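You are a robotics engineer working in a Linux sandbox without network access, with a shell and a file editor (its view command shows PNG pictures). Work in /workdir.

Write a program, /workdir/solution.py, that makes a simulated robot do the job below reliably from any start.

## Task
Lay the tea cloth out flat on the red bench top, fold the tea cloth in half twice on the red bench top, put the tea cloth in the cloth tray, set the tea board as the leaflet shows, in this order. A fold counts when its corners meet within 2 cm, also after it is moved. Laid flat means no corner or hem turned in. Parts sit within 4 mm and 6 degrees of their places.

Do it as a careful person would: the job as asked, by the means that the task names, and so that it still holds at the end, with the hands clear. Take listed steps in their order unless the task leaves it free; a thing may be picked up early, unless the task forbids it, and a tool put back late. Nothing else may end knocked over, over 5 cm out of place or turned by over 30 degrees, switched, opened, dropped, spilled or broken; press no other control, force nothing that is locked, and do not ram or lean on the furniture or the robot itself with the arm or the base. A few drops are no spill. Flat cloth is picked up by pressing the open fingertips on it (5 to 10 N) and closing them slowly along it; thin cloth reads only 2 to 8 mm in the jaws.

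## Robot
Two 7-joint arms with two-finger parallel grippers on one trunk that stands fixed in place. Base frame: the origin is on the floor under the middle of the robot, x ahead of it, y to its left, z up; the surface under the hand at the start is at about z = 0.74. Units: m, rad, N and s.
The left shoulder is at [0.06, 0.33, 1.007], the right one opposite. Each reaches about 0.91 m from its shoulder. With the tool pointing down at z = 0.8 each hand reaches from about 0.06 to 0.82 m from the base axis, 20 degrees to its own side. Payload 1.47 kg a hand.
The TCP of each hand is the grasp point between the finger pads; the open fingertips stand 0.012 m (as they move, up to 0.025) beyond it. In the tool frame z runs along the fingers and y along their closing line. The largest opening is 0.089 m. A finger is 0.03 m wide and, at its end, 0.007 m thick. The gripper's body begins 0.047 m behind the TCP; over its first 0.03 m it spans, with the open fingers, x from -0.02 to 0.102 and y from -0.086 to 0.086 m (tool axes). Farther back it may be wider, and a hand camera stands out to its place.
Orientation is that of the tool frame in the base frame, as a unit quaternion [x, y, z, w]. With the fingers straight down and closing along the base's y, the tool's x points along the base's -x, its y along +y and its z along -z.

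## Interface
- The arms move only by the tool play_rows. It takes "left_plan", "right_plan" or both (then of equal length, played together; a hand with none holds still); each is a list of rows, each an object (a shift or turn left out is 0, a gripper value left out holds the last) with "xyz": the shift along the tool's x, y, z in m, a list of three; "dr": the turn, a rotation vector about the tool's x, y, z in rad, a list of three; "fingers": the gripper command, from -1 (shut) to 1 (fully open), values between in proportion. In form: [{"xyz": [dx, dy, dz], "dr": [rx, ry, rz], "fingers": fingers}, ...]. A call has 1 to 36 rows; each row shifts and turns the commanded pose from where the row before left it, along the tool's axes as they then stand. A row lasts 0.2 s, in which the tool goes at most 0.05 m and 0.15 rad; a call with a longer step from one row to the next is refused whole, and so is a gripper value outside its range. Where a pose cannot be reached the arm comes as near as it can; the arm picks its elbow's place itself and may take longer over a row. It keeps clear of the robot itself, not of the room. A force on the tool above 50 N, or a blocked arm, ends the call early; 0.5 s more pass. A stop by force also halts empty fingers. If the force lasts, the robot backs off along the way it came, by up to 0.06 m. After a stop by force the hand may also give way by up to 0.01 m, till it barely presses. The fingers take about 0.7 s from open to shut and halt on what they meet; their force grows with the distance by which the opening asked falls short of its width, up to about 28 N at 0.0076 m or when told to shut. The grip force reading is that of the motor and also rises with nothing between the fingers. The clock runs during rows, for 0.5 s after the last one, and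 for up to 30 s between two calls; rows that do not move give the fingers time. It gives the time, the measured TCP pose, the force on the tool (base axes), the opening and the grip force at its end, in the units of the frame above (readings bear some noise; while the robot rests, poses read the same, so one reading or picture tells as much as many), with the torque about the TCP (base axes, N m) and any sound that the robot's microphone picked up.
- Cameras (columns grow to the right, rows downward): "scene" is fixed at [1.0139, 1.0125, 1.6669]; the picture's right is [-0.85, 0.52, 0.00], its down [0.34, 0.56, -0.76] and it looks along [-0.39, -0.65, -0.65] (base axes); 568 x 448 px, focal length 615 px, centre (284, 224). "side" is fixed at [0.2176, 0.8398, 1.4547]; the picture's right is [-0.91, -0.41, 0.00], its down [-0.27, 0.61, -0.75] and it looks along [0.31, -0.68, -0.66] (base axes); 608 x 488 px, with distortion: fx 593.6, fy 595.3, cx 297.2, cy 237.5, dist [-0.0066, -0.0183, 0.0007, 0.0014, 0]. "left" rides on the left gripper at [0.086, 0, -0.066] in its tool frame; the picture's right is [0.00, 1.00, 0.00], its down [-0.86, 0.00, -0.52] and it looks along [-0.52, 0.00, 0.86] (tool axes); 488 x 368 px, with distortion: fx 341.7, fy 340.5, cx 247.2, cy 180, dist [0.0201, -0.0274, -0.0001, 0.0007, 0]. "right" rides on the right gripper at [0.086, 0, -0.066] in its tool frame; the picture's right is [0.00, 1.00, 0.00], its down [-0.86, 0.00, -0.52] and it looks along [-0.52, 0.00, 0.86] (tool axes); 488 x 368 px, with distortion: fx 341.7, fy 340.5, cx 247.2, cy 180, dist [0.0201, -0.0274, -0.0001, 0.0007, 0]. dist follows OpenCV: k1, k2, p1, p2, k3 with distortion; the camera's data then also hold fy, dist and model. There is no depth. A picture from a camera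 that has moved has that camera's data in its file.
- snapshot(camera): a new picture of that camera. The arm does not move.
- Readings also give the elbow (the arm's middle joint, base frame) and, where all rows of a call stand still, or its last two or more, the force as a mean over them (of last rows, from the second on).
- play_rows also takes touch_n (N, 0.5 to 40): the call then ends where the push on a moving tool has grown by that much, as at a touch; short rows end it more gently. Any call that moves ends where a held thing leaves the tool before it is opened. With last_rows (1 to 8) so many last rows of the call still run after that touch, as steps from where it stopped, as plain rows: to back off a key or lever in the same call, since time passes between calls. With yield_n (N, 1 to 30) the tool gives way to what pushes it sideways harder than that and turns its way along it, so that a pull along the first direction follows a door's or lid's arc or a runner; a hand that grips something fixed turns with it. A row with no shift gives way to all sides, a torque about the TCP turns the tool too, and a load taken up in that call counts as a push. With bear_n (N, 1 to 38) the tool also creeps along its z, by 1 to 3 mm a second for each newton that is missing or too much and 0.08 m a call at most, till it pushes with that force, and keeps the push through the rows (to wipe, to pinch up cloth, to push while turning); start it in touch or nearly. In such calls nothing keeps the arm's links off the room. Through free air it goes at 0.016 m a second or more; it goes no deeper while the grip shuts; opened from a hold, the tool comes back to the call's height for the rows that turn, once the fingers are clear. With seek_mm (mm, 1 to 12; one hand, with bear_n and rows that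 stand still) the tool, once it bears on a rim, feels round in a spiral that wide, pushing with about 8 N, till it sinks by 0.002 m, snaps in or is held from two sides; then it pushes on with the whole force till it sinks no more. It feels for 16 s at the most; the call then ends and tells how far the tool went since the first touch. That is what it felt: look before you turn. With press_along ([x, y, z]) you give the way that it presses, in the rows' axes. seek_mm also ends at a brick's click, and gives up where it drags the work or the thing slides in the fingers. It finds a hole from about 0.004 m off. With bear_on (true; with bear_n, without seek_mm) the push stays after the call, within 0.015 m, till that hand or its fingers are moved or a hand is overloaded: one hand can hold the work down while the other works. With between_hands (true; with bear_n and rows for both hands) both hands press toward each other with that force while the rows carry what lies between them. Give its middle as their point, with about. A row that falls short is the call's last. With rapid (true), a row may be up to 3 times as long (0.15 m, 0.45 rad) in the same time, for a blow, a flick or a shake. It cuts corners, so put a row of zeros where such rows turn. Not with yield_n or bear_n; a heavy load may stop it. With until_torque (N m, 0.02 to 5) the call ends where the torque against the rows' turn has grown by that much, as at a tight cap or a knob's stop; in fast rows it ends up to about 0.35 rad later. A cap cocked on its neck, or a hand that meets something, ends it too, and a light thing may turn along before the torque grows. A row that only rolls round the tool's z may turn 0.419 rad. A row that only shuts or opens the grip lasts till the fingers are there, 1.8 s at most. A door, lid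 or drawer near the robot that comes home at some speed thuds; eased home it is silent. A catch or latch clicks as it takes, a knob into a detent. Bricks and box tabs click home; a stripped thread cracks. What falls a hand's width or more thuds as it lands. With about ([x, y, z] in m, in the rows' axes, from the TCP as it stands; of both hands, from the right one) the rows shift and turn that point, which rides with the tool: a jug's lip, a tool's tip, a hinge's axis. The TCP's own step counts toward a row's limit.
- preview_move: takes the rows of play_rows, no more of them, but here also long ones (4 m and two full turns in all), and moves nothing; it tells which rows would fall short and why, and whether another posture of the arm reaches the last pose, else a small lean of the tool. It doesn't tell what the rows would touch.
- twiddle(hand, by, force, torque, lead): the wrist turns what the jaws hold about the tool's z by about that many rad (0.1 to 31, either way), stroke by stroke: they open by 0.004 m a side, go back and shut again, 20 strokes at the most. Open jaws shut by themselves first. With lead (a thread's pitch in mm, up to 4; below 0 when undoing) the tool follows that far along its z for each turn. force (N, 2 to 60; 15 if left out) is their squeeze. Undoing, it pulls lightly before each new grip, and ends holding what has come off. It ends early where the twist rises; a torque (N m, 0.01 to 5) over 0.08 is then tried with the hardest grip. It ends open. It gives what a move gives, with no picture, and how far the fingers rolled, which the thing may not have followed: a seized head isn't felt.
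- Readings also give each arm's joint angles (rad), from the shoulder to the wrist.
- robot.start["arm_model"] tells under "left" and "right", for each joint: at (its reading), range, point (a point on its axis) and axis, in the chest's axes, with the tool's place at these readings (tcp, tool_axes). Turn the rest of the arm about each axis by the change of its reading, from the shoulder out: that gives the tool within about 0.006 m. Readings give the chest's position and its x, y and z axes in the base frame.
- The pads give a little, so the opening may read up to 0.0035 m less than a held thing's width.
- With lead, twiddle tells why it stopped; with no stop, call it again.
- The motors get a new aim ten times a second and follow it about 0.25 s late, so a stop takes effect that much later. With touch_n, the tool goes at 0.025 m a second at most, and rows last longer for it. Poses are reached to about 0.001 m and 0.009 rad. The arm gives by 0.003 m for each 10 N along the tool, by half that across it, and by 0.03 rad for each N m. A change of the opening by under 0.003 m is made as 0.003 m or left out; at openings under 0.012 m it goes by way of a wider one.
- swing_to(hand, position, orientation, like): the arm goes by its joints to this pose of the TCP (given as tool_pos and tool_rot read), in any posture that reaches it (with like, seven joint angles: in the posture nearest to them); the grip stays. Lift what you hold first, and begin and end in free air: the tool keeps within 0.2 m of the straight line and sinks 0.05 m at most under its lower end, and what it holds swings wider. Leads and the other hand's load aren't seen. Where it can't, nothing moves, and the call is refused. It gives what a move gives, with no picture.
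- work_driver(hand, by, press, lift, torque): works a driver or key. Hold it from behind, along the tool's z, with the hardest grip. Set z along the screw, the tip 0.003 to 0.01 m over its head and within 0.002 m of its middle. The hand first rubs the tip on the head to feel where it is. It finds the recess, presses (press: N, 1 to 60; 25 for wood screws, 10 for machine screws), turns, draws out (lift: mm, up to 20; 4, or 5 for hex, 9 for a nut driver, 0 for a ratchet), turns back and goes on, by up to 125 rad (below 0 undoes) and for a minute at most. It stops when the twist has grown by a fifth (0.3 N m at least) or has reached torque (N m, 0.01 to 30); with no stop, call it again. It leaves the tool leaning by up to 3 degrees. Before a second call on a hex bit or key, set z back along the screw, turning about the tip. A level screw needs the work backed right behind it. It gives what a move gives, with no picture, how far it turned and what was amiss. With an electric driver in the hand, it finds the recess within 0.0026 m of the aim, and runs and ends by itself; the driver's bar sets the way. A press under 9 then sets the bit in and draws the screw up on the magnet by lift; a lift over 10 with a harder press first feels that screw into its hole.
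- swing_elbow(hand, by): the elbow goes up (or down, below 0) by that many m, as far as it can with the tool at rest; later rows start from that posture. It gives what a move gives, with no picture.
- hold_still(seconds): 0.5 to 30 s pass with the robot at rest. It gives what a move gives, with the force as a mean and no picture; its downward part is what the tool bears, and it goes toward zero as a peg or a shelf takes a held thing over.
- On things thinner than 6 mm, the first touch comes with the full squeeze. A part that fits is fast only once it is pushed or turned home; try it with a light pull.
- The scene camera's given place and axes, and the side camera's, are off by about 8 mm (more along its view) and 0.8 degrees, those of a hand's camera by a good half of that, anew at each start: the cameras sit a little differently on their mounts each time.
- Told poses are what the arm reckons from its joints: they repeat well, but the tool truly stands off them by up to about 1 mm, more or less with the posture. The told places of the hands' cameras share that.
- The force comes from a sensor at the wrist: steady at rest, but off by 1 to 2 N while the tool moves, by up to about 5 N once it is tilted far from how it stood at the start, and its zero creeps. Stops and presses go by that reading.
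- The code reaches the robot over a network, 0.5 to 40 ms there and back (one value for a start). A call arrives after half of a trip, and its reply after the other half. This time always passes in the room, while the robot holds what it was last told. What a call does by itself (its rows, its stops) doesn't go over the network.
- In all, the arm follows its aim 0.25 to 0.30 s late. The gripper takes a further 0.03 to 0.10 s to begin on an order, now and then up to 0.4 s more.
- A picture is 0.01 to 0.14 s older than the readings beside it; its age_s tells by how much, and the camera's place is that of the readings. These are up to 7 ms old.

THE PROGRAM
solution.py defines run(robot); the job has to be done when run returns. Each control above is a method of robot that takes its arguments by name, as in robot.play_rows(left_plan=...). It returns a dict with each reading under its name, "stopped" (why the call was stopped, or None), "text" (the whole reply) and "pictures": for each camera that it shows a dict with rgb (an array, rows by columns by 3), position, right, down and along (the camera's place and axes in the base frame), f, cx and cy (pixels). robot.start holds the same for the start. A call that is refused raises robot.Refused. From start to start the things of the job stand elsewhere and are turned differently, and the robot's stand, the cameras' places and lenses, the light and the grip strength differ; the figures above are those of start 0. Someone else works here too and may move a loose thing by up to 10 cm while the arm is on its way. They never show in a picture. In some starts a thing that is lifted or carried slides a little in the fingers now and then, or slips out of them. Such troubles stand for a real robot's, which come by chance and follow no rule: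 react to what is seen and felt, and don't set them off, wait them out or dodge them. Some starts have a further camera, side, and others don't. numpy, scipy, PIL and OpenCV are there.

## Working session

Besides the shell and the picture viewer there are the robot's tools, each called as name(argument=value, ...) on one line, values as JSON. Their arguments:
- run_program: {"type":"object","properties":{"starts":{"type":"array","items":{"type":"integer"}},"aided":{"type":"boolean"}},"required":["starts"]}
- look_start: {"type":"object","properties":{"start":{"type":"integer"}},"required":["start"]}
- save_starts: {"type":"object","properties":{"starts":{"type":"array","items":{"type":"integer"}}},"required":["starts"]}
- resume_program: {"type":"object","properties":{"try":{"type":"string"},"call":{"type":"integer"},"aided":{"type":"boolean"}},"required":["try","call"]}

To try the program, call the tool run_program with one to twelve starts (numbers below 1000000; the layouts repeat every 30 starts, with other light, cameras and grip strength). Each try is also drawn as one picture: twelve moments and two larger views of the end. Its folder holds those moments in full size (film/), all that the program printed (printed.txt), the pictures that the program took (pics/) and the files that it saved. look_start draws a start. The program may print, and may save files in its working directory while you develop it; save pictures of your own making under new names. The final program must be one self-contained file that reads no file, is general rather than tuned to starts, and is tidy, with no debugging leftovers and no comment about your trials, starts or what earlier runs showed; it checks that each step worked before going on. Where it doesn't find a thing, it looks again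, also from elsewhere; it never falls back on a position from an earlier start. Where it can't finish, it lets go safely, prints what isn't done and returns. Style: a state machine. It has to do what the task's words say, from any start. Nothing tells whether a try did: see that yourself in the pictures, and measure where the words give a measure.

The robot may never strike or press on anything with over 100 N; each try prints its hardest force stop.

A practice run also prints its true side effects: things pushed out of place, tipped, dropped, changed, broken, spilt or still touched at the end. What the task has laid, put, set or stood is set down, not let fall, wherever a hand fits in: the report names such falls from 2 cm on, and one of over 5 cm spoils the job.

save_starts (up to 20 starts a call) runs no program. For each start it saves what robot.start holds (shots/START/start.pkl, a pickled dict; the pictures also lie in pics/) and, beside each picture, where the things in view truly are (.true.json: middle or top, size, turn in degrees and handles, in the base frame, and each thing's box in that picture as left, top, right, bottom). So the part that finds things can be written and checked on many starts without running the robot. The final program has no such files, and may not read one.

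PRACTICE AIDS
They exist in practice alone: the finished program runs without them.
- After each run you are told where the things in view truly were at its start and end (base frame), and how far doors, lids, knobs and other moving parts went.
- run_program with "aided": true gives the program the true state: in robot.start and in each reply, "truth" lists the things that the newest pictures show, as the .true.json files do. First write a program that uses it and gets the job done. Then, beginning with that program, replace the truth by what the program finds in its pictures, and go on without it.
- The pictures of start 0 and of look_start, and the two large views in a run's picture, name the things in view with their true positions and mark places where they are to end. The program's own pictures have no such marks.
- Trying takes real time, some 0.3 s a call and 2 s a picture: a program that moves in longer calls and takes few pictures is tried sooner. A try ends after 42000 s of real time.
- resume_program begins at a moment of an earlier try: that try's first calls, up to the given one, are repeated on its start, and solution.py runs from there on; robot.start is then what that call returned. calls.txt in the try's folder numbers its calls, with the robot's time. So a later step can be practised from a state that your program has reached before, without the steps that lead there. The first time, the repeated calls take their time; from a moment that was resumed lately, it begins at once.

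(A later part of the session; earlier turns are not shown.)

run_program(starts=[480,481,483,484,485,487,488,489,490,491,492,493], aided=false)

```text
start 480: the program ran to its end; ended at 1687 s after 895 calls; force stops 0; side effects: none; picture: runs/138_start480/film.png
truly, at the start (base frame, m): tea cloth middle [0.613, 0.03, 0.757], its own corners [[0.593, 0.125, 0.745], [0.565, 0.027, 0.741], [0.568, -0.066, 0.741], [0.719, 0.053, 0.741]], 29% lying open; red bench top top [0.725, 0.03, 0.74], turned -90.0 degrees; tray top [0.667, 0.33, 0.745], turned -78.0 degrees; tea board middle [0.428, 0.399, 0.751], turned -85.0 degrees; brewing pot middle [0.789, -0.32, 0.771], turned -50.0 degrees; leaf caddy middle [0.468, -0.125, 0.772], turned -96.0 degrees; tasting cup middle [0.495, -0.243, 0.759], turned -28.0 degrees; tasting cup middle [0.338, -0.113, 0.759], turned 161.0 degrees; tasting cup middle [0.583, -0.18, 0.759], turned -25.0 degrees; tasting cup middle [0.595, -0.495, 0.759], turned -45.0 degrees; tea strainer middle [0.736, -0.121, 0.762], turned 23.0 degrees; pot lid middle [0.415, -0.363, 0.755], turned -73.0 degrees; cloth tray middle [0.667, 0.33, 0.749], turned -78.0 degrees
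truly, at the end (base frame, m): tea cloth middle [0.666, 0.331, 0.75], its own corners [[0.579, 0.376, 0.75], [0.579, 0.379, 0.753], [0.578, 0.376, 0.754], [0.579, 0.376, 0.748]], 26% lying open; red bench top top [0.725, 0.03, 0.74], turned -90.0 degrees; tray top [0.676, 0.333, 0.745], turned -78.0 degrees; tea board middle [0.428, 0.399, 0.751], turned -85.0 degrees; brewing pot middle [0.462, 0.45, 0.783], turned 34.0 degrees; leaf caddy middle [0.47, 0.355, 0.784], turned -48.0 degrees; tasting cup middle [0.382, 0.491, 0.771], turned 63.0 degrees; tasting cup middle [0.394, 0.364, 0.771], turned 161.0 degrees; tasting cup middle [0.387, 0.427, 0.771], turned 88.0 degrees; tasting cup middle [0.399, 0.3, 0.771], turned 7.0 degrees; tea strainer middle [0.461, 0.45, 0.8], turned 42.0 degrees; pot lid middle [0.461, 0.45, 0.825], turned 32.0 degrees
set_board: a move was stopped: stopped in row 26 (left hand): the held thing left the tool; the commanded pose is now the measured one
set_board: the grip on the cup is not right

start 481: the program ran to its end; ended at 2256 s after 1051 calls; force stops 3, the hardest at 66 N; side effects: none; picture: runs/138_start481/film.png
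truly, at the start (base frame, m): tea cloth middle [0.559, 0.227, 0.76], its own corners [[0.513, 0.313, 0.742], [0.502, 0.216, 0.742], [0.499, 0.16, 0.741], [0.644, 0.213, 0.741]], 24% lying open; red bench top top [0.675, 0.28, 0.74], turned -90.0 degrees; tray top [0.628, 0.624, 0.745], turned -96.0 degrees; tea board middle [0.4, 0.598, 0.751], turned -91.0 degrees; brewing pot middle [0.352, 0.044, 0.771], turned -131.0 degrees; leaf caddy middle [0.545, 0.119, 0.772], turned 142.0 degrees; tasting cup middle [0.385, 0.386, 0.759], turned 25.0 degrees; tasting cup middle [0.429, -0.111, 0.759], turned -3.0 degrees; tasting cup middle [0.518, -0.26, 0.759], turned 180.0 degrees; tasting cup middle [0.628, -0.046, 0.759], turned -149.0 degrees; tea strainer middle [0.575, 0.03, 0.762], turned 90.0 degrees; pot lid middle [0.382, 0.156, 0.755], turned -10.0 degrees; cloth tray middle [0.628, 0.624, 0.749], turned -96.0 degrees
truly, at the end (base frame, m): tea cloth middle [0.634, 0.629, 0.75], its own corners [[0.557, 0.565, 0.749], [0.566, 0.567, 0.753], [0.561, 0.563, 0.746], [0.563, 0.562, 0.748]], 25% lying open; red bench top top [0.675, 0.28, 0.74], turned -90.0 degrees; tray top [0.629, 0.633, 0.745], turned -96.0 degrees; tea board middle [0.401, 0.595, 0.751], turned -90.0 degrees; brewing pot middle [0.439, 0.643, 0.783], turned -59.0 degrees; leaf caddy middle [0.439, 0.547, 0.784], turned -84.0 degrees; tasting cup middle [0.363, 0.691, 0.771], turned 42.0 degrees; tasting cup middle [0.364, 0.499, 0.771], turned 77.0 degrees; tasting cup middle [0.363, 0.562, 0.771], turned -53.0 degrees; tasting cup middle [0.364, 0.626, 0.771], turned -62.0 degrees; tea strainer middle [0.44, 0.643, 0.8], turned 164.0 degrees; pot lid middle [0.439, 0.643, 0.825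], turned 59.0 degrees; cloth tray middle [0.629, 0.633, 0.749], turned -96.0 degrees
fold: the short side was not taken whole
draw_hem: a move was stopped: stopped in row 3 (left hand): the force on the tool passed its limit at 61 N (the readings are from after the stop); the commanded pose is now the measured one
letting go: a move was stopped: stopped in row 4 (left hand): the force on the tool passed its limit at 66 N (the readings are from after the stop); the commanded pose is now the measured one
draw_hem: the right hand fell short

start 483: the program ran to its end; ended at 1847 s after 962 calls; force stops 0; side effects: none; picture: runs/138_start483/film.png
truly, at the start (base frame, m): tea cloth middle [0.581, 0.277, 0.766], its own corners [[0.568, 0.375, 0.744], [0.535, 0.293, 0.751], [0.517, 0.187, 0.741], [0.652, 0.271, 0.741]], 21% lying open; red bench top top [0.675, 0.28, 0.74], turned -90.0 degrees; tray top [0.723, 0.614, 0.745], turned -78.0 degrees; tea board middle [0.407, 0.604, 0.751], turned -90.0 degrees; brewing pot middle [0.487, 0.114, 0.771], turned -87.0 degrees; leaf caddy middle [0.696, -0.099, 0.772], turned -10.0 degrees; tasting cup middle [0.35, -0.161, 0.759], turned -19.0 degrees; tasting cup middle [0.388, -0.045, 0.759], turned 15.0 degrees; tasting cup middle [0.557, -0.007, 0.759], turned 154.0 degrees; tasting cup middle [0.513, -0.114, 0.759], turned -148.0 degrees; tea strainer middle [0.603, -0.194, 0.762], turned 83.0 degrees; pot lid middle [0.392, 0.145, 0.755], turned -109.0 degrees; leaflet middle [0.752, 0.214, 0.873], turned -91.0 degrees; cloth tray middle [0.723, 0.614, 0.749], turned -78.0 degrees
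truly, at the end (base frame, m): tea cloth middle [0.727, 0.617, 0.75], its own corners [[0.649, 0.677, 0.75], [0.65, 0.668, 0.754], [0.643, 0.673, 0.746], [0.642, 0.671, 0.747]], 25% lying open; red bench top top [0.675, 0.28, 0.74], turned -90.0 degrees; tray top [0.723, 0.614, 0.745], turned -78.0 degrees; tea board middle [0.406, 0.604, 0.751], turned -90.0 degrees; brewing pot middle [0.444, 0.652, 0.783], turned -4.0 degrees; leaf caddy middle [0.443, 0.556, 0.784], turned 69.0 degrees; tasting cup middle [0.368, 0.636, 0.771], turned 81.0 degrees; tasting cup middle [0.369, 0.7, 0.771], turned 113.0 degrees; tasting cup middle [0.368, 0.51, 0.771], turned 164.0 degrees; tasting cup middle [0.368, 0.572, 0.771], turned -43.0 degrees; tea strainer middle [0.445, 0.652, 0.8], turned -160.0 degrees; pot lid middle [0.445, 0.651, 0.825], turned 6.0 degrees
clear: a move was stopped: stopped in row 10 (right hand): the held thing left the tool; the commanded pose is now the measured one
clear: the grip on the cup is not right
set_board: a move was stopped: stopped in row 21 (right hand): the held thing left the tool; the commanded pose is now the measured one
set_board: the strainer does not go into its place
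set_board: a move was stopped: stopped in row 8 (left hand): the held thing left the tool; the commanded pose is now the measured one

start 484: the program ran to its end; ended at 1258 s after 636 calls; force stops 0; side effects: none; picture: runs/138_start484/film.png
truly, at the start (base frame, m): tea cloth middle [0.512, -0.081, 0.756], its own corners [[0.51, 0.021, 0.741], [0.454, -0.047, 0.744], [0.437, -0.14, 0.741], [0.605, -0.126, 0.741]], 27% lying open; red bench top top [0.625, -0.07, 0.74], turned -90.0 degrees; tray top [0.699, 0.259, 0.745], turned -92.0 degrees; tea board middle [0.334, 0.207, 0.751], turned 79.0 degrees; brewing pot middle [0.441, -0.252, 0.771], turned -2.0 degrees; leaf caddy middle [0.265, -0.307, 0.772], turned -83.0 degrees; tasting cup middle [0.608, -0.369, 0.759], turned 133.0 degrees; tasting cup middle [0.276, -0.528, 0.759], turned 102.0 degrees; tasting cup middle [0.648, -0.234, 0.759], turned 61.0 degrees; tasting cup middle [0.465, -0.417, 0.759], turned -126.0 degrees; tea strainer middle [0.348, -0.268, 0.762], turned -31.0 degrees; pot lid middle [0.578, -0.532, 0.755], turned 126.0 degrees; cloth tray middle [0.699, 0.259, 0.749], turned -92.0 degrees; leaflet middle [0.866, -0.175, 0.873], turned -81.0 degrees
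truly, at the end (base frame, m): tea cloth middle [0.701, 0.261, 0.75], its own corners [[0.619, 0.204, 0.748], [0.621, 0.207, 0.749], [0.62, 0.205, 0.751], [0.623, 0.2, 0.746]], 26% lying open; red bench top top [0.625, -0.07, 0.74], turned -90.0 degrees; tray top [0.701, 0.273, 0.745], turned -92.0 degrees; tea board middle [0.333, 0.207, 0.751], turned 79.0 degrees; brewing pot middle [0.287, 0.168, 0.783], turned 18.0 degrees; leaf caddy middle [0.306, 0.263, 0.784], turned 19.0 degrees; tasting cup middle [0.364, 0.168, 0.771], turned 164.0 degrees; tasting cup middle [0.388, 0.295, 0.771], turned 179.0 degrees; tasting cup middle [0.353, 0.107, 0.771], turned 83.0 degrees; tasting cup middle [0.377, 0.232, 0.771], turned -81.0 degrees; tea strainer middle [0.287, 0.166, 0.8], turned -25.0 degrees; pot lid middle [0.288, 0.166, 0.825], turned -167.0 degrees

start 485: the program ran to its end; ended at 3519 s after 1567 calls; force stops 0; side effects: none; picture: runs/138_start485/film.png
truly, at the start (base frame, m): tea cloth middle [0.573, 0.291, 0.756], its own corners [[0.555, 0.385, 0.747], [0.529, 0.293, 0.741], [0.51, 0.202, 0.741], [0.673, 0.295, 0.741]], 30% lying open; red bench top top [0.675, 0.28, 0.74], turned -90.0 degrees; tray top [0.64, 0.519, 0.745], turned -81.0 degrees; tea board middle [0.405, 0.591, 0.751], turned -94.0 degrees; brewing pot middle [0.52, 0.038, 0.771], turned -34.0 degrees; leaf caddy middle [0.507, -0.207, 0.772], turned -29.0 degrees; tasting cup middle [0.378, 0.143, 0.759], turned 106.0 degrees; tasting cup middle [0.688, 0.05, 0.759], turned -54.0 degrees; tasting cup middle [0.392, -0.092, 0.759], turned -167.0 degrees; tasting cup middle [0.519, -0.049, 0.759], turned -100.0 degrees; tea strainer middle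 [0.646, -0.054, 0.762], turned -55.0 degrees; pot lid middle [0.642, 0.194, 0.755], turned -4.0 degrees; cloth tray middle [0.64, 0.519, 0.749], turned -81.0 degrees
truly, at the end (base frame, m): tea cloth middle [0.641, 0.513, 0.749], its own corners [[0.588, 0.434, 0.752], [0.581, 0.433, 0.746], [0.579, 0.432, 0.748], [0.581, 0.434, 0.752]], 26% lying open; red bench top top [0.675, 0.28, 0.74], turned -90.0 degrees; tray top [0.639, 0.523, 0.745], turned -81.0 degrees; tea board middle [0.405, 0.591, 0.751], turned -94.0 degrees; brewing pot middle [0.447, 0.637, 0.783], turned 43.0 degrees; leaf caddy middle [0.44, 0.54, 0.784], turned 53.0 degrees; tasting cup middle [0.374, 0.689, 0.771], turned 163.0 degrees; tasting cup middle [0.369, 0.626, 0.771], turned 11.0 degrees; tasting cup middle [0.361, 0.498, 0.771], turned -103.0 degrees; tasting cup middle [0.366, 0.562, 0.771], turned 27.0 degrees; tea strainer middle [0.447, 0.637, 0.8], turned 17.0 degrees; pot lid middle [0.448, 0.637, 0.825], turned 88.0 degrees; cloth tray middle [0.639, 0.523, 0.749], turned -81.0 degrees
lay_anew: the pinch holds no cloth
fold: the first fold is not clean
set_board: a move was stopped: stopped in row 5 (left hand): the held thing left the tool; the commanded pose is now the measured one

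start 487: the program ran to its end; ended at 1677 s after 832 calls; force stops 0; side effects: none; picture: runs/138_start487/film.png
truly, at the start (base frame, m): tea cloth middle [0.622, 0.405, 0.758], its own corners [[0.636, 0.487, 0.746], [0.574, 0.431, 0.743], [0.559, 0.336, 0.741], [0.704, 0.379, 0.741]], 22% lying open; red bench top top [0.725, 0.38, 0.74], turned -90.0 degrees; tray top [0.678, 0.738, 0.745], turned -79.0 degrees; tea board middle [0.45, 0.727, 0.751], turned -90.0 degrees; brewing pot middle [0.664, 0.238, 0.771], turned -24.0 degrees; leaf caddy middle [0.517, 0.163, 0.772], turned 164.0 degrees; tasting cup middle [0.624, 0.001, 0.759], turned 120.0 degrees; tasting cup middle [0.41, 0.315, 0.759], turned 118.0 degrees; tasting cup middle [0.536, 0.042, 0.759], turned 52.0 degrees; tasting cup middle [0.451, -0.056, 0.759], turned 16.0 degrees; tea strainer middle [0.667, 0.098, 0.762], turned -138.0 degrees; pot lid middle [0.532, -0.077, 0.755], turned -9.0 degrees
truly, at the end (base frame, m): tea cloth middle [0.686, 0.73, 0.75], its own corners [[0.63, 0.649, 0.746], [0.632, 0.65, 0.748], [0.626, 0.648, 0.749], [0.635, 0.647, 0.75]], 26% lying open; red bench top top [0.725, 0.38, 0.74], turned -90.0 degrees; tray top [0.678, 0.738, 0.745], turned -79.0 degrees; tea board middle [0.45, 0.727, 0.751], turned -90.0 degrees; brewing pot middle [0.489, 0.776, 0.783], turned 32.0 degrees; leaf caddy middle [0.488, 0.68, 0.784], turned -136.0 degrees; tasting cup middle [0.412, 0.759, 0.771], turned -161.0 degrees; tasting cup middle [0.412, 0.632, 0.771], turned 161.0 degrees; tasting cup middle [0.411, 0.696, 0.771], turned -140.0 degrees; tasting cup middle [0.412, 0.824, 0.771], turned 92.0 degrees; tea strainer middle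 [0.488, 0.776, 0.8], turned -58.0 degrees; pot lid middle [0.489, 0.776, 0.825], turned 78.0 degrees
set_board: the cup is not where it was

start 488: the program ran to its end; ended at 1209 s after 619 calls; force stops 0; side effects: none; picture: runs/138_start488/film.png
truly, at the start (base frame, m): tea cloth middle [0.501, 0.036, 0.759], its own corners [[0.471, 0.122, 0.746], [0.45, 0.027, 0.741], [0.454, -0.044, 0.741], [0.579, 0.053, 0.741]], 21% lying open; red bench top top [0.625, 0.03, 0.74], turned -90.0 degrees; tray top [0.669, 0.295, 0.745], turned -107.0 degrees; tea board middle [0.349, 0.399, 0.751], turned -97.0 degrees; brewing pot middle [0.374, -0.094, 0.771], turned 120.0 degrees; leaf caddy middle [0.332, -0.394, 0.772], turned 180.0 degrees; tasting cup middle [0.463, -0.182, 0.759], turned -103.0 degrees; tasting cup middle [0.66, -0.232, 0.759], turned 76.0 degrees; tasting cup middle [0.59, -0.337, 0.759], turned 146.0 degrees; tasting cup middle [0.279, -0.298, 0.759], turned 82.0 degrees; tea strainer middle [0.574, -0.449, 0.762], turned 20.0 degrees; pot lid middle [0.448, -0.303, 0.755], turned -93.0 degrees; cloth tray middle [0.669, 0.295, 0.749], turned -107.0 degrees
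truly, at the end (base frame, m): tea cloth middle [0.676, 0.306, 0.749], its own corners [[0.59, 0.259, 0.746], [0.594, 0.258, 0.749], [0.586, 0.259, 0.749], [0.598, 0.254, 0.758]], 26% lying open; red bench top top [0.625, 0.03, 0.74], turned -90.0 degrees; tray top [0.672, 0.303, 0.745], turned -107.0 degrees; tea board middle [0.349, 0.399, 0.751], turned -97.0 degrees; brewing pot middle [0.393, 0.441, 0.783], turned -167.0 degrees; leaf caddy middle [0.379, 0.346, 0.784], turned -82.0 degrees; tasting cup middle [0.322, 0.498, 0.771], turned -30.0 degrees; tasting cup middle [0.299, 0.308, 0.771], turned 93.0 degrees; tasting cup middle [0.306, 0.372, 0.771], turned 172.0 degrees; tasting cup middle [0.315, 0.435, 0.771], turned -173.0 degrees; tea strainer middle [0.392, 0.442, 0.8], turned 132.0 degrees; pot lid middle [0.392, 0.442, 0.825], turned 0.0 degrees

start 489: the program ran to its end; ended at 5208 s after 2338 calls; force stops 2, the hardest at 94 N; side effects: none; picture: runs/138_start489/film.png
truly, at the start (base frame, m): tea cloth middle [0.506, -0.036, 0.763], its own corners [[0.491, 0.062, 0.741], [0.457, -0.034, 0.751], [0.448, -0.115, 0.741], [0.588, -0.014, 0.743]], 20% lying open; red bench top top [0.725, 0.03, 0.74], turned -90.0 degrees; tray top [0.672, 0.292, 0.745], turned -91.0 degrees; tea board middle [0.442, 0.287, 0.751], turned -98.0 degrees; brewing pot middle [0.67, -0.285, 0.771], turned -132.0 degrees; leaf caddy middle [0.587, -0.145, 0.772], turned -177.0 degrees; tasting cup middle [0.496, -0.534, 0.759], turned 5.0 degrees; tasting cup middle [0.412, -0.312, 0.759], turned 139.0 degrees; tasting cup middle [0.693, -0.416, 0.759], turned -79.0 degrees; tasting cup middle [0.489, -0.395, 0.759], turned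 -146.0 degrees; tea strainer middle [0.415, -0.159, 0.762], turned -159.0 degrees; pot lid middle [0.408, 0.048, 0.755], turned 124.0 degrees; leaflet middle [0.861, -0.067, 0.873], turned -89.0 degrees
truly, at the end (base frame, m): tea cloth middle [0.672, 0.33, 0.754], its own corners [[0.592, 0.282, 0.757], [0.606, 0.299, 0.748], [0.583, 0.288, 0.746], [0.588, 0.286, 0.753]], 24% lying open; red bench top top [0.725, 0.03, 0.74], turned -90.0 degrees; tray top [0.674, 0.325, 0.745], turned -91.0 degrees; tea board middle [0.442, 0.287, 0.751], turned -98.0 degrees; brewing pot middle [0.487, 0.329, 0.783], turned -73.0 degrees; leaf caddy middle [0.473, 0.235, 0.784], turned -148.0 degrees; tasting cup middle [0.391, 0.198, 0.771], turned 56.0 degrees; tasting cup middle [0.409, 0.323, 0.771], turned -108.0 degrees; tasting cup middle [0.401, 0.261, 0.771], turned -54.0 degrees; tasting cup middle [0.418, 0.387, 0.771], turned -51.0 degrees; tea strainer middle [0.487, 0.329, 0.8], turned -107.0 degrees; pot lid middle [0.488, 0.33, 0.825], turned 156.0 degrees
clear: a move was stopped: stopped in row 7 (left hand): the held thing left the tool; the commanded pose is now the measured one
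draw_hem: the left hand fell short
letting go: the right hand fell short
draw_hem: a move was stopped: stopped in row 2 (left hand): the force on the tool passed its limit at 60 N (the readings are from after the stop); the commanded pose is now the measured one
draw_hem: the right hand fell short
letting go: the right hand fell short

start 490: the program ran to its end; ended at 1338 s after 690 calls; force stops 0; side effects: none; picture: runs/138_start490/film.png
truly, at the start (base frame, m): tea cloth middle [0.414, 0.09, 0.759], its own corners [[0.393, 0.176, 0.748], [0.357, 0.097, 0.75], [0.357, 0.002, 0.741], [0.526, 0.127, 0.741]], 28% lying open; red bench top top [0.625, 0.13, 0.74], turned -90.0 degrees; tray top [0.687, 0.433, 0.745], turned -117.0 degrees; tea board middle [0.349, 0.358, 0.751], turned 84.0 degrees; brewing pot middle [0.559, -0.043, 0.771], turned 21.0 degrees; leaf caddy middle [0.449, -0.247, 0.772], turned 27.0 degrees; tasting cup middle [0.304, -0.073, 0.759], turned -35.0 degrees; tasting cup middle [0.412, -0.327, 0.759], turned -89.0 degrees; tasting cup middle [0.562, -0.313, 0.759], turned 28.0 degrees; tasting cup middle [0.398, -0.127, 0.759], turned -48.0 degrees; tea strainer middle [0.551, -0.151, 0.762], turned -20.0 degrees; pot lid middle [0.399, -0.043, 0.755], turned -143.0 degrees; leaflet middle [0.84, -0.029, 0.873], turned -79.0 degrees
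truly, at the end (base frame, m): tea cloth middle [0.69, 0.433, 0.75], its own corners [[0.599, 0.402, 0.748], [0.593, 0.405, 0.749], [0.596, 0.401, 0.75], [0.603, 0.402, 0.746]], 26% lying open; red bench top top [0.625, 0.13, 0.74], turned -90.0 degrees; tray top [0.691, 0.442, 0.745], turned -116.0 degrees; tea board middle [0.349, 0.358, 0.751], turned 84.0 degrees; brewing pot middle [0.307, 0.315, 0.783], turned 52.0 degrees; leaf caddy middle [0.315, 0.41, 0.784], turned 100.0 degrees; tasting cup middle [0.377, 0.26, 0.771], turned 12.0 degrees; tasting cup middle [0.396, 0.45, 0.771], turned 24.0 degrees; tasting cup middle [0.389, 0.386, 0.771], turned 149.0 degrees; tasting cup middle [0.384, 0.323, 0.771], turned 48.0 degrees; tea strainer middle [0.307, 0.315, 0.8], turned 29.0 degrees; pot lid middle [0.306, 0.315, 0.825], turned -52.0 degrees
clear: the grip on the strainer is not right

start 491: the program ran to its end; ended at 1264 s after 661 calls; force stops 0; side effects: none; picture: runs/138_start491/film.png
truly, at the start (base frame, m): tea cloth middle [0.628, 0.248, 0.76], its own corners [[0.579, 0.334, 0.744], [0.582, 0.239, 0.741], [0.6, 0.152, 0.741], [0.715, 0.278, 0.741]], 23% lying open; red bench top top [0.725, 0.23, 0.74], turned -90.0 degrees; tray top [0.764, 0.461, 0.745], turned -114.0 degrees; tea board middle [0.44, 0.548, 0.751], turned -83.0 degrees; brewing pot middle [0.592, -0.186, 0.771], turned -39.0 degrees; leaf caddy middle [0.444, -0.032, 0.772], turned 96.0 degrees; tasting cup middle [0.446, 0.089, 0.759], turned -67.0 degrees; tasting cup middle [0.57, -0.016, 0.759], turned 34.0 degrees; tasting cup middle [0.714, -0.028, 0.759], turned -129.0 degrees; tasting cup middle [0.719, 0.202, 0.759],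 turned -97.0 degrees; tea strainer middle [0.394, -0.115, 0.762], turned -55.0 degrees; pot lid middle [0.445, 0.21, 0.755], turned 55.0 degrees
truly, at the end (base frame, m): tea cloth middle [0.759, 0.452, 0.75], its own corners [[0.665, 0.419, 0.748], [0.667, 0.418, 0.749], [0.668, 0.415, 0.75], [0.668, 0.417, 0.746]], 26% lying open; red bench top top [0.725, 0.23, 0.74], turned -90.0 degrees; tray top [0.764, 0.461, 0.745], turned -114.0 degrees; tea board middle [0.44, 0.548, 0.751], turned -83.0 degrees; brewing pot middle [0.472, 0.602, 0.783], turned 63.0 degrees; leaf caddy middle [0.483, 0.506, 0.784], turned 162.0 degrees; tasting cup middle [0.407, 0.512, 0.771], turned -76.0 degrees; tasting cup middle [0.398, 0.575, 0.771], turned 118.0 degrees; tasting cup middle [0.415, 0.449, 0.771], turned -26.0 degrees; tasting cup middle [0.389, 0.64, 0.771], turned -42.0 degrees; tea strainer middle [0.472, 0.602, 0.8], turned 37.0 degrees; pot lid middle [0.472, 0.601, 0.825], turned 115.0 degrees

start 492: the program ran to its end; ended at 1275 s after 633 calls; force stops 0; side effects: none; picture: runs/138_start492/film.png
truly, at the start (base frame, m): tea cloth middle [0.553, 0.324, 0.758], its own corners [[0.533, 0.417, 0.743], [0.497, 0.333, 0.741], [0.488, 0.249, 0.741], [0.655, 0.351, 0.741]], 28% lying open; red bench top top [0.675, 0.28, 0.74], turned -90.0 degrees; tray top [0.662, 0.624, 0.745], turned -60.0 degrees; tea board middle [0.384, 0.574, 0.751], turned -97.0 degrees; brewing pot middle [0.589, -0.127, 0.771], turned -39.0 degrees; leaf caddy middle [0.372, 0.29, 0.772], turned 89.0 degrees; tasting cup middle [0.545, -0.236, 0.759], turned -100.0 degrees; tasting cup middle [0.432, 0.162, 0.759], turned 61.0 degrees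; tasting cup middle [0.473, -0.131, 0.759], turned -133.0 degrees; tasting cup middle [0.335, 0.148, 0.759], turned 1.0 degrees; tea strainer middle [0.596, 0.093, 0.762], turned -179.0 degrees; pot lid middle [0.495, -0.007, 0.755], turned -23.0 degrees; cloth tray middle [0.662, 0.624, 0.749], turned -60.0 degrees
truly, at the end (base frame, m): tea cloth middle [0.661, 0.634, 0.75], its own corners [[0.567, 0.67, 0.749], [0.573, 0.668, 0.75], [0.568, 0.663, 0.751], [0.57, 0.668, 0.746]], 25% lying open; red bench top top [0.675, 0.28, 0.74], turned -90.0 degrees; tray top [0.662, 0.624, 0.745], turned -60.0 degrees; tea board middle [0.373, 0.558, 0.751], turned -97.0 degrees; brewing pot middle [0.417, 0.601, 0.783], turned 46.0 degrees; leaf caddy middle [0.405, 0.506, 0.784], turned 128.0 degrees; tasting cup middle [0.324, 0.466, 0.771], turned 6.0 degrees; tasting cup middle [0.34, 0.594, 0.771], turned 129.0 degrees; tasting cup middle [0.347, 0.658, 0.771], turned -36.0 degrees; tasting cup middle [0.333, 0.53, 0.771], turned 85.0 degrees; tea strainer middle [0.418, 0.601, 0.8], turned -116.0 degrees; pot lid middle [0.417, 0.601, 0.825], turned 54.0 degrees; cloth tray middle [0.662, 0.624, 0.749], turned -60.0 degrees

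start 493: the program ran to its end; ended at 1428 s after 755 calls; force stops 0; side effects: none; picture: runs/138_start493/film.png
truly, at the start (base frame, m): tea cloth middle [0.564, 0.229, 0.761], its own corners [[0.541, 0.318, 0.745], [0.512, 0.222, 0.741], [0.513, 0.144, 0.741], [0.665, 0.235, 0.741]], 24% lying open; red bench top top [0.675, 0.18, 0.74], turned -90.0 degrees; tray top [0.665, 0.487, 0.745], turned -110.0 degrees; tea board middle [0.383, 0.517, 0.751], turned -97.0 degrees; brewing pot middle [0.597, -0.224, 0.771], turned 108.0 degrees; leaf caddy middle [0.502, -0.236, 0.772], turned 156.0 degrees; tasting cup middle [0.384, -0.251, 0.759], turned 108.0 degrees; tasting cup middle [0.385, 0.134, 0.759], turned 40.0 degrees; tasting cup middle [0.623, -0.047, 0.759], turned 145.0 degrees; tasting cup middle [0.391, -0.031, 0.759], turned -81.0 degrees; tea strainer middle [0.49, -0.115, 0.762], turned 145.0 degrees; pot lid middle [0.386, -0.117, 0.755], turned 97.0 degrees; leaflet middle [0.825, -0.027, 0.873], turned -103.0 degrees
truly, at the end (base frame, m): tea cloth middle [0.664, 0.482, 0.749], its own corners [[0.573, 0.44, 0.748], [0.574, 0.44, 0.749], [0.577, 0.437, 0.751], [0.576, 0.441, 0.746]], 26% lying open; red bench top top [0.675, 0.18, 0.74], turned -90.0 degrees; tray top [0.668, 0.493, 0.745], turned -109.0 degrees; tea board middle [0.383, 0.517, 0.751], turned -97.0 degrees; brewing pot middle [0.427, 0.56, 0.783], turned 146.0 degrees; leaf caddy middle [0.415, 0.465, 0.784], turned -112.0 degrees; tasting cup middle [0.334, 0.426, 0.771], turned -138.0 degrees; tasting cup middle [0.341, 0.49, 0.771], turned 124.0 degrees; tasting cup middle [0.357, 0.618, 0.771], turned -22.0 degrees; tasting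 cup middle [0.349, 0.554, 0.771], turned 2.0 degrees; tea strainer middle [0.427, 0.561, 0.8], turned -133.0 degrees; pot lid middle [0.428, 0.562, 0.825], turned -173.0 degrees; cloth tray middle [0.668, 0.493, 0.749], turned -109.0 degrees
clear: the grip on the cup is not right
```

```bash
cd /workdir; cp solution.py solution_138.py; cp -r dev dev_138; head -5 runs/138_start489/calls.txt; cat runs/138_start489/printed.txt | cut -c1-150; ls runs/138_start489/pics | wc -l; ls runs/138_start489/pics | head -4; cat runs/138_start489/pics/$(ls runs/138_start489/pics | grep json | sed -n 50p); sed -n '/^class Spreader/,/^class Strip/p' dev/m_cloth.py
```

```text
1 3.2 s swing_to
2 7.0 s swing_to
3 9.3 s play_rows
4 10.3 s hold_still
5 10.3 s snapshot
clear: a move was stopped: stopped in row 7 (left hand): the held thing left the tool; the commanded pose is now the measured one
draw_hem: the left hand fell short
letting go: the right hand fell short
draw_hem: a move was stopped: stopped in row 2 (left hand): the force on the tool passed its limit at 60 N (the readings are from after the stop); the
draw_hem: the right hand fell short
letting go: the right hand fell short
506
000_left.json
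000_left.png
000_right.json
000_right.png
{"position": [0.7496, -0.2296, 1.2414], "right": [-0.0035, -1.0, -0.0019], "down": [-1.0, 0.0035, -0.0045], "along": [0.0045, 0.0019, -1.0], "f": 341.7, "cx": 247.2, "cy": 180.0, "fy": 340.5, "dist": [0.0201, -0.0274, -0.0001, 0.0007, 0], "model": "radial", "age_s": 0.014}class Spreader(Cloth):
    """Gets the cloth to lie flat."""

    def take_up(self, sight, bearing):
        """Takes the cloth by the top of a heap, or else by a pleat of its upper layer on one side, and lifts it. Returns the hand."""
        arms = self.arms
        top, place = (points[np.argmax(points @ heading(bearing))] for points in (sight.core, sight.inner))
        hand = "left" if reach("left", place) < max(reach("right", place), 0.62) else "right"
        way = across(unit(place - SHOULDER[hand][:2]))
        yaw = self.grip_yaw(hand, place, way)
        if sight.open_share() < 0.6 and sight.dent() > 0.02:
            arms.move({hand: [tips_at(hand, top, z, yaw) for z in (0.13, 0.075)]}, width=0.04)
            arms.move({hand: tips_at(hand, top, 0.02, yaw)}, step=0.005, touch_n=2)
            arms.grip([hand], 0)
            dbg(st, arms, "ridge", [hand])
            if not self.holds(hand):
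                arms.grip([hand], 0.06)
        if not self.holds(hand):
            self.pinch({hand: (place - 0.025 * way, way, yaw)}, 0.043, 0)
            if sight.is_stack() and arms.width(hand) > 0.0036:
                self.unpinch([hand], 0.043, 0)
                self.pinch({hand: (place - 0.0215 * way, way, yaw)}, 0.036, 0)
        arms.move({hand: tips_at(hand, arms.tip(hand), 0.42, yaw)}, step=0.03)
        return hand

    def put_down(self, hand, place, spread):
        """Lets down what hangs from a hand, drawing it out by so much to either side of a place."""
        spots = [(place + [0, SIDE[hand] * spread * share], high) for share, high in ((-0.7, 0.42), (-0.7, 0.32), (0.2, 0.15), (1, 0.03))]
        self.arms.move({hand: [tips_at(hand, spot, high, easy_yaw(hand, place)) for spot, high in spots]}, step=0.03)
        self.arms.grip([hand], 0.05)
        self.lift_off([hand])

    def stretch(self, most):
        arms = self.arms
        apart = arms.tip("left") - arms.tip("right")
        arms.move({hand: arms.pose(hand) + np.r_[SIDE[hand] * unit(apart) * (most - norm(apart)) / 2, 0, 0, 0] for hand in HANDS},
                  step=0.005, touch_n=1.5)
        dbg(log, "stretch", norm(apart), norm(arms.tip("left") - arms.tip("right")))
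        return norm(arms.tip("left") - arms.tip("right"))

    def lay_pair(self, trail):
        """Lifts the hem that both hands hold, squares it to the robot and lays it down, trailing to +x or -x.
        Trailing to -x, the bench's edge scrapes out what is turned under."""
        arms, zone = self.arms, self.bench.zone
        apart = (arms.tip("left") - arms.tip("right"))[:2]
        middle = (arms.tip("left") + arms.tip("right"))[:2] / 2
        turn, most = wrap(PI / 2 - angle_of(apart)), norm(apart) + 0.03
        yaws = {hand: arms.pose(hand)[3] for hand in HANDS}

        def both(centre, high, span, done, lean):
            line, homeward = heading(angle_of(apart) + done * turn), np.interp(centre[0], [0.15, 0.33], [0.8, 0]) * (high > 0.15)
            return {hand: tips_at(hand, centre + SIDE[hand] * line * span / 2, high, yaws[hand] + done * turn,
                                  splay(hand, line) - SIDE[hand] * lean * line - [homeward, 0]) for hand in HANDS}

        def follow(stages, step):
            arms.move({hand: [stage[hand] for stage in stages] for hand in HANDS}, step=step)

        def crowding(end):
            places = [end + [0, SIDE[hand] * (most + 0.06) / 2] for hand in HANDS]
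            return max(0.025 - self.bench.surroundings(places)[0].min(), 0)

        x = max(zone[0] - trail * (CLOTH_SIDE / 2 - HEM_INSET), 0.28)
        end = min((np.array([x, zone[1] + shift]) for shift in (0, 0.02, -0.02, 0.04, -0.04, 0.06, -0.06)), key=crowding)
        room = self.bench.far - 0.03 - end[0] if trail > 0 else end[0] - 0.2
        track = lay_track(0.285, np.clip(room - 0.31, 0.01, 0.05))
        if trail < 0 and end[0] - self.bench.near < 0.42:
            track = scrape_track(end[0] - self.bench.near)
        start, top = end + [trail * track[0][0], 0], track[0][1] + 0.02
        span = min(norm(apart) - 0.005, 0.29)
        lifted = middle + 0.6 * (zone - middle)
        follow([both(middle, 0.08, span, 0, 0.1), both(lifted, top, span, 0, 0.2)]
               + [both(lifted + done * (start - lifted), top, span, done, 0.2) for done in (0.25, 0.5, 0.75, 1)], 0.035)
        span = self.stretch(most) - 0.004
        follow([both(end + [trail * far, 0], high, span, 1, 0.2 * min(high / 0.1, 1)) for far, high in track[:-1]]
               + [both(end, 0.028, span, 1, 0), both(end, 0.006, span - 0.03, 1, 0)], 0.03)

    def drag(self, ways, width):
        """Presses each hand on the cloth at the first of its poses, and takes it through the others."""
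        arms = self.arms
        arms.cross({hand: [way[0] + [0, 0, z, 0, 0, 0] for z in (0.14, 0.05)] for hand, way in ways.items()}, width=width)
        for hand in ways:
            arms.shift([hand], [0, 0, -0.063], step=0.005, touch_n=3)
        dbg(st, arms, "pressed", list(ways))
        if max(arms.tip(hand)[2] for hand in ways) > BENCH_Z + 0.025:
            raise Trouble("something hard lies under the cloth")
        arms.move({hand: way + np.array([0, 0, arms.pose(hand)[2] - way[0][2], 0, 0, 0]) for hand, way in ways.items()}, step=0.015, bear_n=5)
        dbg(st, arms, "drawn", list(ways))
        self.lift_off(list(ways))

    def slide_way(self, sight, points, way, most):
        """The poses, by hand, for sliding the cloth by the foremost of some points as far as there is room, and how far that is."""
        offsets = points - sight.centre
        place = points[np.argmax(offsets @ way - 0.7 * abs(offsets @ across(way)))]
        runs = np.linspace(0, max(most, 0), int(abs(most) / 0.02) + 2)
        outlines = sight.edge[::8] + runs[:, None, None] * way
        room = np.minimum(self.bench.surroundings(outlines)[0].min(-1), self.bench.inset(outlines))
        free = (room > np.minimum(room[0] - 0.002, 0.008)).all(1)
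        options = []
        for hand, turn in product(HANDS, (0, 0.8, -0.8, 1.5, -1.5)):
            places = place + runs[:, None] * way
            poses = np.array([tips_at(hand, at, 0.003, easy_yaw(hand, places.mean(0)) + turn) for at in places])
            gaps = self.bench.gaps(poses, 0.03)
            count = max(np.argmin(np.r_[free & (gaps > 0.007) & (abs(reach(hand, places) - 0.505) < 0.225), False]), 1)
            options.append((runs[count - 1] + min(gaps[:count].min(), 0.02) - 0.05 * abs(reach(hand, places).mean() - 0.47) - 0.003 * abs(turn),
                            {hand: poses[:count]}, runs[count - 1]))
        return max(options, key=lambda option: option[0])[1:]

    def slide_heap(self, sight, place):
        """Slides the cloth as it lies to a place. Returns whether the way was free."""
        by = place - sight.centre
        ways, run = self.slide_way(sight, sight.core, unit(by), norm(by))
        dbg(log, "slide", by, run)
        if run > 0.03:
            self.drag(ways, 0.03)
        return run > 0.03

    def shift_heap(self, sight):
        """Slides the cloth off a part or away from what stands by it, or else lifts it away."""
        bench, covered = self.bench, self.bench.covered()
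        goal, most = (3 * sight.centre - 2 * covered[0].at, 0.09) if covered else (bench.zone, 0.16)
        options = [(way, *self.slide_way(sight, sight.core, way, most)) for way in FAN[::2]]
        _, ways, run = max(options, key=lambda option: 2 * option[2] - norm(sight.centre + option[2] * option[0] - goal))
        dbg(log, "shift", run)
        if run > 0.07:
            self.drag(ways, 0.03)
            return
        places = bench.zone + np.mgrid[-0.1:0.11:0.02, -0.2:0.21:0.02].reshape(2, -1).T
        room = np.min([bench.surroundings(places)[0].min(-1), bench.inset(places), norm(places - sight.centre)], axis=0)
        self.put_down(self.take_up(sight, 0), places[np.argmax(room)], 0)

    def tow(self, sight, tried):
        """Slides the cloth away from a blunt corner or a short side, so that what is turned under rolls out.
        It favours ways that were not tried lately, and returns the one it took, or None."""
        middle = sight.quad.mean(0)
        blunt = np.clip((sight.cuts - 0.006) / 0.012, 0, 1.5)
        short = np.clip((CLOTH_SIDE - norm(sight.middles - np.roll(sight.middles, 2, 0))) / 0.02, 0, 1.5)
        options = []
        for start, need in zip([*sight.quad, *sight.middles], [*blunt, *(short + 0.4 * (blunt + np.roll(blunt, 1)))]):
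            way, off = unit(middle - start), sight.centre - self.bench.zone
            ways, run = self.slide_way(sight, sight.inner, way, np.sqrt(max(TOW_RANGE ** 2 - (off @ across(way)) ** 2, 0)) - off @ way)
            if run > 0.05:
                options.append(((need + 0.4) * min(run, 0.11) / (1 + 3 * sum(max(way @ old - 0.5, 0) * 2 for old in tried)), way, ways, run))
        if not options:
            return None
        _, way, ways, run = max(options, key=lambda option: option[0])
        dbg(log, "tow", way, run, list(ways), "blunt", blunt, "short", short)
        self.drag(ways, 0.03)
        return way

    def pair_ways(self, tracks):
        """The cost and each hand's poses for pressing on the cloth along its track, turning with the line between the hands."""
        def way(hand, offset):
            poses = []
            for at, line in zip(tracks[hand], tracks[OTHER[hand]] - tracks[hand]):
                yaw, lean = angle_of(line) + offset, np.interp(norm(line), [0.1, 0.14, 0.17, 0.26], [0.45, 0.3, 0.3, 0.01]) * unit(line)
                lean = tips_at(hand, at, 0, yaw, lean + 0.6 * splay(hand, unit(line)))[4:]
                poses.append(tips_at(hand, at + 0.027 * lean, 0.003, yaw, lean))
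            twists = np.unwrap([twist(hand, pose, pose[3]) for pose in poses])
            return (0.3 * abs(offset) + 10 * max(abs(twists).max() - 2.6, 0) + 5 * max(norm(poses[0][4:]) - 0.5, 0)
                    + 1000 * max(0.012 - self.bench.gaps(poses, 0.014).min(), 0)), np.array(poses)

        options = []
        for pair in product(*[sorted((way(hand, offset) for offset in np.linspace(-2, 2, 9)), key=lambda option: option[0])[:4] for hand in HANDS]):
            costs, ways = zip(*pair)
            gap = min(arm_gap(dict(zip(HANDS, poses))) for poses in zip(*ways))
            options.append((sum(costs) + 300 * max(-gap, 0), dict(zip(HANDS, ways))))
        return min(options, key=lambda option: option[0])

    def draw_ways(self, leader, corner, spot, body):
        """The cost and the poses for drawing a hem straight and square to the robot, with one hand at its corner.
        The other follows at a spot of the hem as far as there is room, so that what is rolled under behind it comes out."""
        bench, outward = self.bench, np.array([0, SIDE[leader]])
        turn = wrap(angle_of(outward) - angle_of(corner - spot))
        front = across(outward) * np.sign(across(corner - spot) @ (spot - body))
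        wanted = spot + 0.07 * outward + front * max((corner - spot) @ front, -0.015)
        shares = np.linspace(0, 1, 7)
        spans = np.maximum(np.interp(shares, [0, 0.4, 1], [0, 0.19, 0.22]), norm(corner - spot))
        ends = bench.zone + np.mgrid[-0.11:0.12:0.02, -0.2:0.21:0.02].reshape(2, -1).T
        ahead = ends + (spans[-1] + 0.03) * outward
        free = (bench.surroundings(ahead)[0].min(1) > 0.04) & (bench.inset(ahead) > 0) & ((ahead - bench.zone) @ outward < 0.29)
        track = np.linspace(spot, ends[np.argmin(norm((ends - wanted) * [0.7, 1]) + ~free)], len(shares))
        lines = [span * turned(unit(corner - spot), share * turn) for share, span in zip(shares, spans)]
        cost, ways = self.pair_ways({OTHER[leader]: track, leader: track + lines})
        return cost + 0.5 * abs(turn) + (front[0] < 0), ways

    def scrape_ways(self, sight, tuck, leader):
        """The cost and the poses for sliding a tuck out over the bench's edge and back, and how far that leaves the cloth turned.
        An edge of no depth is only turned to the front."""
        bench, side = self.bench, SIDE[leader]
        depth = min(np.clip(tuck.depth, 0.02, 0.07), np.ptp(sight.edge @ tuck.outward) - 0.21)
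        offsets = sight.inner - sight.centre
        front = offsets[np.argmin(norm(sight.inner - tuck.at + (depth + 0.032) * tuck.outward))]
        aside = side * across(tuck.outward)
        back = offsets[np.argmin(offsets @ tuck.outward + 0.5 * abs(offsets @ aside - max(front @ aside, 0) - 0.03))]
        turn = side * PI / 2 + wrap(side * PI / 2 - angle_of(tuck.outward))
        square = turn - wrap(4 * (sight.weave + turn - 0.4 * side)) / 4 - 0.4 * side
        stages = np.linspace(np.r_[sight.centre, 0], np.r_[bench.zone, turn], int(abs(turn) / 0.3) + 2)
        if tuck.depth:
            out, home = [bench.near + 0.017 - turned(front, turn)[0], bench.zone[1], turn], bench.zone + [0.02 + depth / 2, 0]
            stages = np.vstack([stages, out, np.linspace(np.r_[home, turn], np.r_[home, square], 4)])
        cost, ways = self.pair_ways({hand: np.array([stage[:2] + turned(offset, stage[2]) for stage in stages])
                                     for hand, offset in ((leader, front), (OTHER[leader], back))})
        return cost + 0.5 * abs(turn), ways, stages[-1, 2]

    def scrape(self, sight, tried):
        """Lets the bench's edge open what is turned under, or first turns it within reach. Returns the ways tried, as they face afterwards."""
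        worst = sight.tucks(tried)[0]
        aside = across(worst.outward) * np.sign(worst.outward[1])
        for tuck in (worst, Tuck(sight.centre + aside * 0.15, aside, 0), Tuck(sight.centre - aside * 0.15, -aside, 0)):
            cost, ways, turn = min((self.scrape_ways(sight, tuck, leader) for leader in HANDS), key=lambda option: option[0])
            dbg(log, "scrape %.1f depth %.3f cost %.2f turn %.2f" % (angle_of(tuck.outward), tuck.depth, cost, turn))
            if cost < 6:
                self.drag(ways, 0.014)
                return [turned(way, turn) for way in tried + [tuck.outward] * (tuck is worst)]
        return tried + [worst.outward]

    def draw_hem(self, sight, skip):
        """Presses on both ends of a hem and draws it straight, skipping so many of the likelier ones. Returns whether it had room."""
        pairs = sight.slack_hems()[:4]
        pairs = dbg(pick_pairs, self, sight, pairs, skip)
        for pair in pairs[skip:] + pairs[:skip]:
            cost, ways = min((self.draw_ways(leader, *pair, sight.centre) for leader in HANDS), key=lambda option: option[0])
            dbg(log, "draw cost %.2f" % cost)
            if cost < 5:
                self.drag(ways, 0.014)
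                return True
        return False

    def lay_by(self, hem, trail):
        """How hard it is to pinch both ends of a hem and to square it to the robot, so that the cloth trails along x; and how."""
        ends = dict(zip(HANDS, hem[::trail]))
        apart = ends["left"][0] - ends["right"][0]
        turn, pleat = wrap(PI / 2 - angle_of(apart)), PLEAT if norm(apart) > 0.268 else SMALL_PLEAT
        grips = {}
        for hand, (at, way) in ends.items():
            place = at + 0.007 * way + trail * SIDE[hand] * HEM_INSET * across(way)
            grips[hand] = place, way, self.grip_yaw(hand, place, way, turn)
        strain = self.strain({hand: place + pleat * way for hand, (place, way, _) in grips.items()}, {hand: grips[hand][2] for hand in HANDS}, True)
        return 0.5 * abs(turn) + strain + 9 * (abs(turn) > 2.2), Lay(grips, pleat, trail, angle_of(across(hem[0][1])))

    def hem_grips(self, sight, trails=(1, -1), trailed=()):
        """The ways to lay the cloth anew by a hem that both hands can take. On a cloth that is nearly flat,
        those come first that let its faults trail over the bench's edge, and sides that have not trailed yet."""
        found, sides = [], sight.straight_sides() if sight.open_share() > 0.75 else []
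        for hem in sides or sight.whole_hems():
            inward, options = across(hem[0][1]), []
            for trail in trails:
                cost, lay = self.lay_by(hem, trail)
                if cost < 2.5 and sides:
                    tries = sum(heading(old.bearing) @ inward > 0.7 and old.trail <= trail for old in trailed)
                    fault = sight.blunt_towards(inward) + min(sight.short_towards(inward), not tries)
                    options.append((cost + 2 * (trail > 0) + 2 * tries - 300 * fault, lay))
                elif cost < 2.5:
                    options.append((cost + 3 * len(found), lay))
            if options:
                found.append(min(options, key=lambda option: option[0]))
        dbg(log, "hems", [(round(c, 1), round(l.bearing, 1), l.trail) for c, l in found])
        return [lay for _, lay in sorted(found, key=lambda option: option[0])]

    def lay_anew(self, lay):
        """Takes the cloth by both ends of a hem and lays it out again. After a miss it gathers wide pleats."""
        pleat, self.missed = PLEAT if self.missed else lay.pleat, True
        self.pinch(lay.grips, pleat, splayed=True)
        self.missed = False
        self.lay_pair(lay.trail)
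        self.unpinch(HANDS, pleat)
        self.retire(HANDS)

    def pull_apart(self, tips, cuts):
        """Holds the cloth down near the blunter of two opposite corners and draws out the other one."""
        arms = self.arms
        insets = 0.035 + np.minimum(2 * np.maximum(cuts - 0.005, 0), 0.12)
        insets[np.argmin(cuts)] += 0.008
        options = []
        for order in ((0, 1), (1, 0)):
            ends = dict(zip(HANDS, order))
            outward = {hand: unit(tips[end] - tips[1 - end]) for hand, end in ends.items()}
            places = {hand: tips[end] - insets[end] * outward[hand] for hand, end in ends.items()}
            yaws = {hand: self.grip_yaw(hand, places[hand], outward[hand]) for hand in HANDS}
            options.append((self.strain(places, yaws) - outward["left"][1], ends, outward, places, yaws))
        cost, ends, outward, places, yaws = min(options, key=lambda option: option[0])
        if cost > 1.5:
            return
        arms.cross({hand: [tips_at(hand, places[hand], z, yaws[hand]) for z in (0.1, 0.025)] for hand in HANDS}, width=0)
        for hand in HANDS:
            arms.shift([hand], [0, 0, -0.033], step=0.005, touch_n=2)
        drawer = next(hand for hand in HANDS if ends[hand] == np.argmin(cuts))
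        pull = np.clip(0.426 - norm(tips[0] - tips[1]), 0.007, 0.06)
        count = int(pull / 0.006) + 1
        arms.nudge({hand: [np.zeros(3)] + [np.r_[outward[hand] * pull / count * (hand == drawer), 0]] * count for hand in HANDS}, bear_n=4)
        dbg(st, arms, "pulled %.3f" % pull)
        self.lift_off(HANDS)

    def smooth(self, sight):
        """Draws out both diagonals, the one with the blunter corner last."""
        for i in sorted((0, 1), key=lambda i: sight.cuts[i::2].max()):
            self.pull_apart(sight.tips[i::2], sight.cuts[i::2])


class Strip:
```

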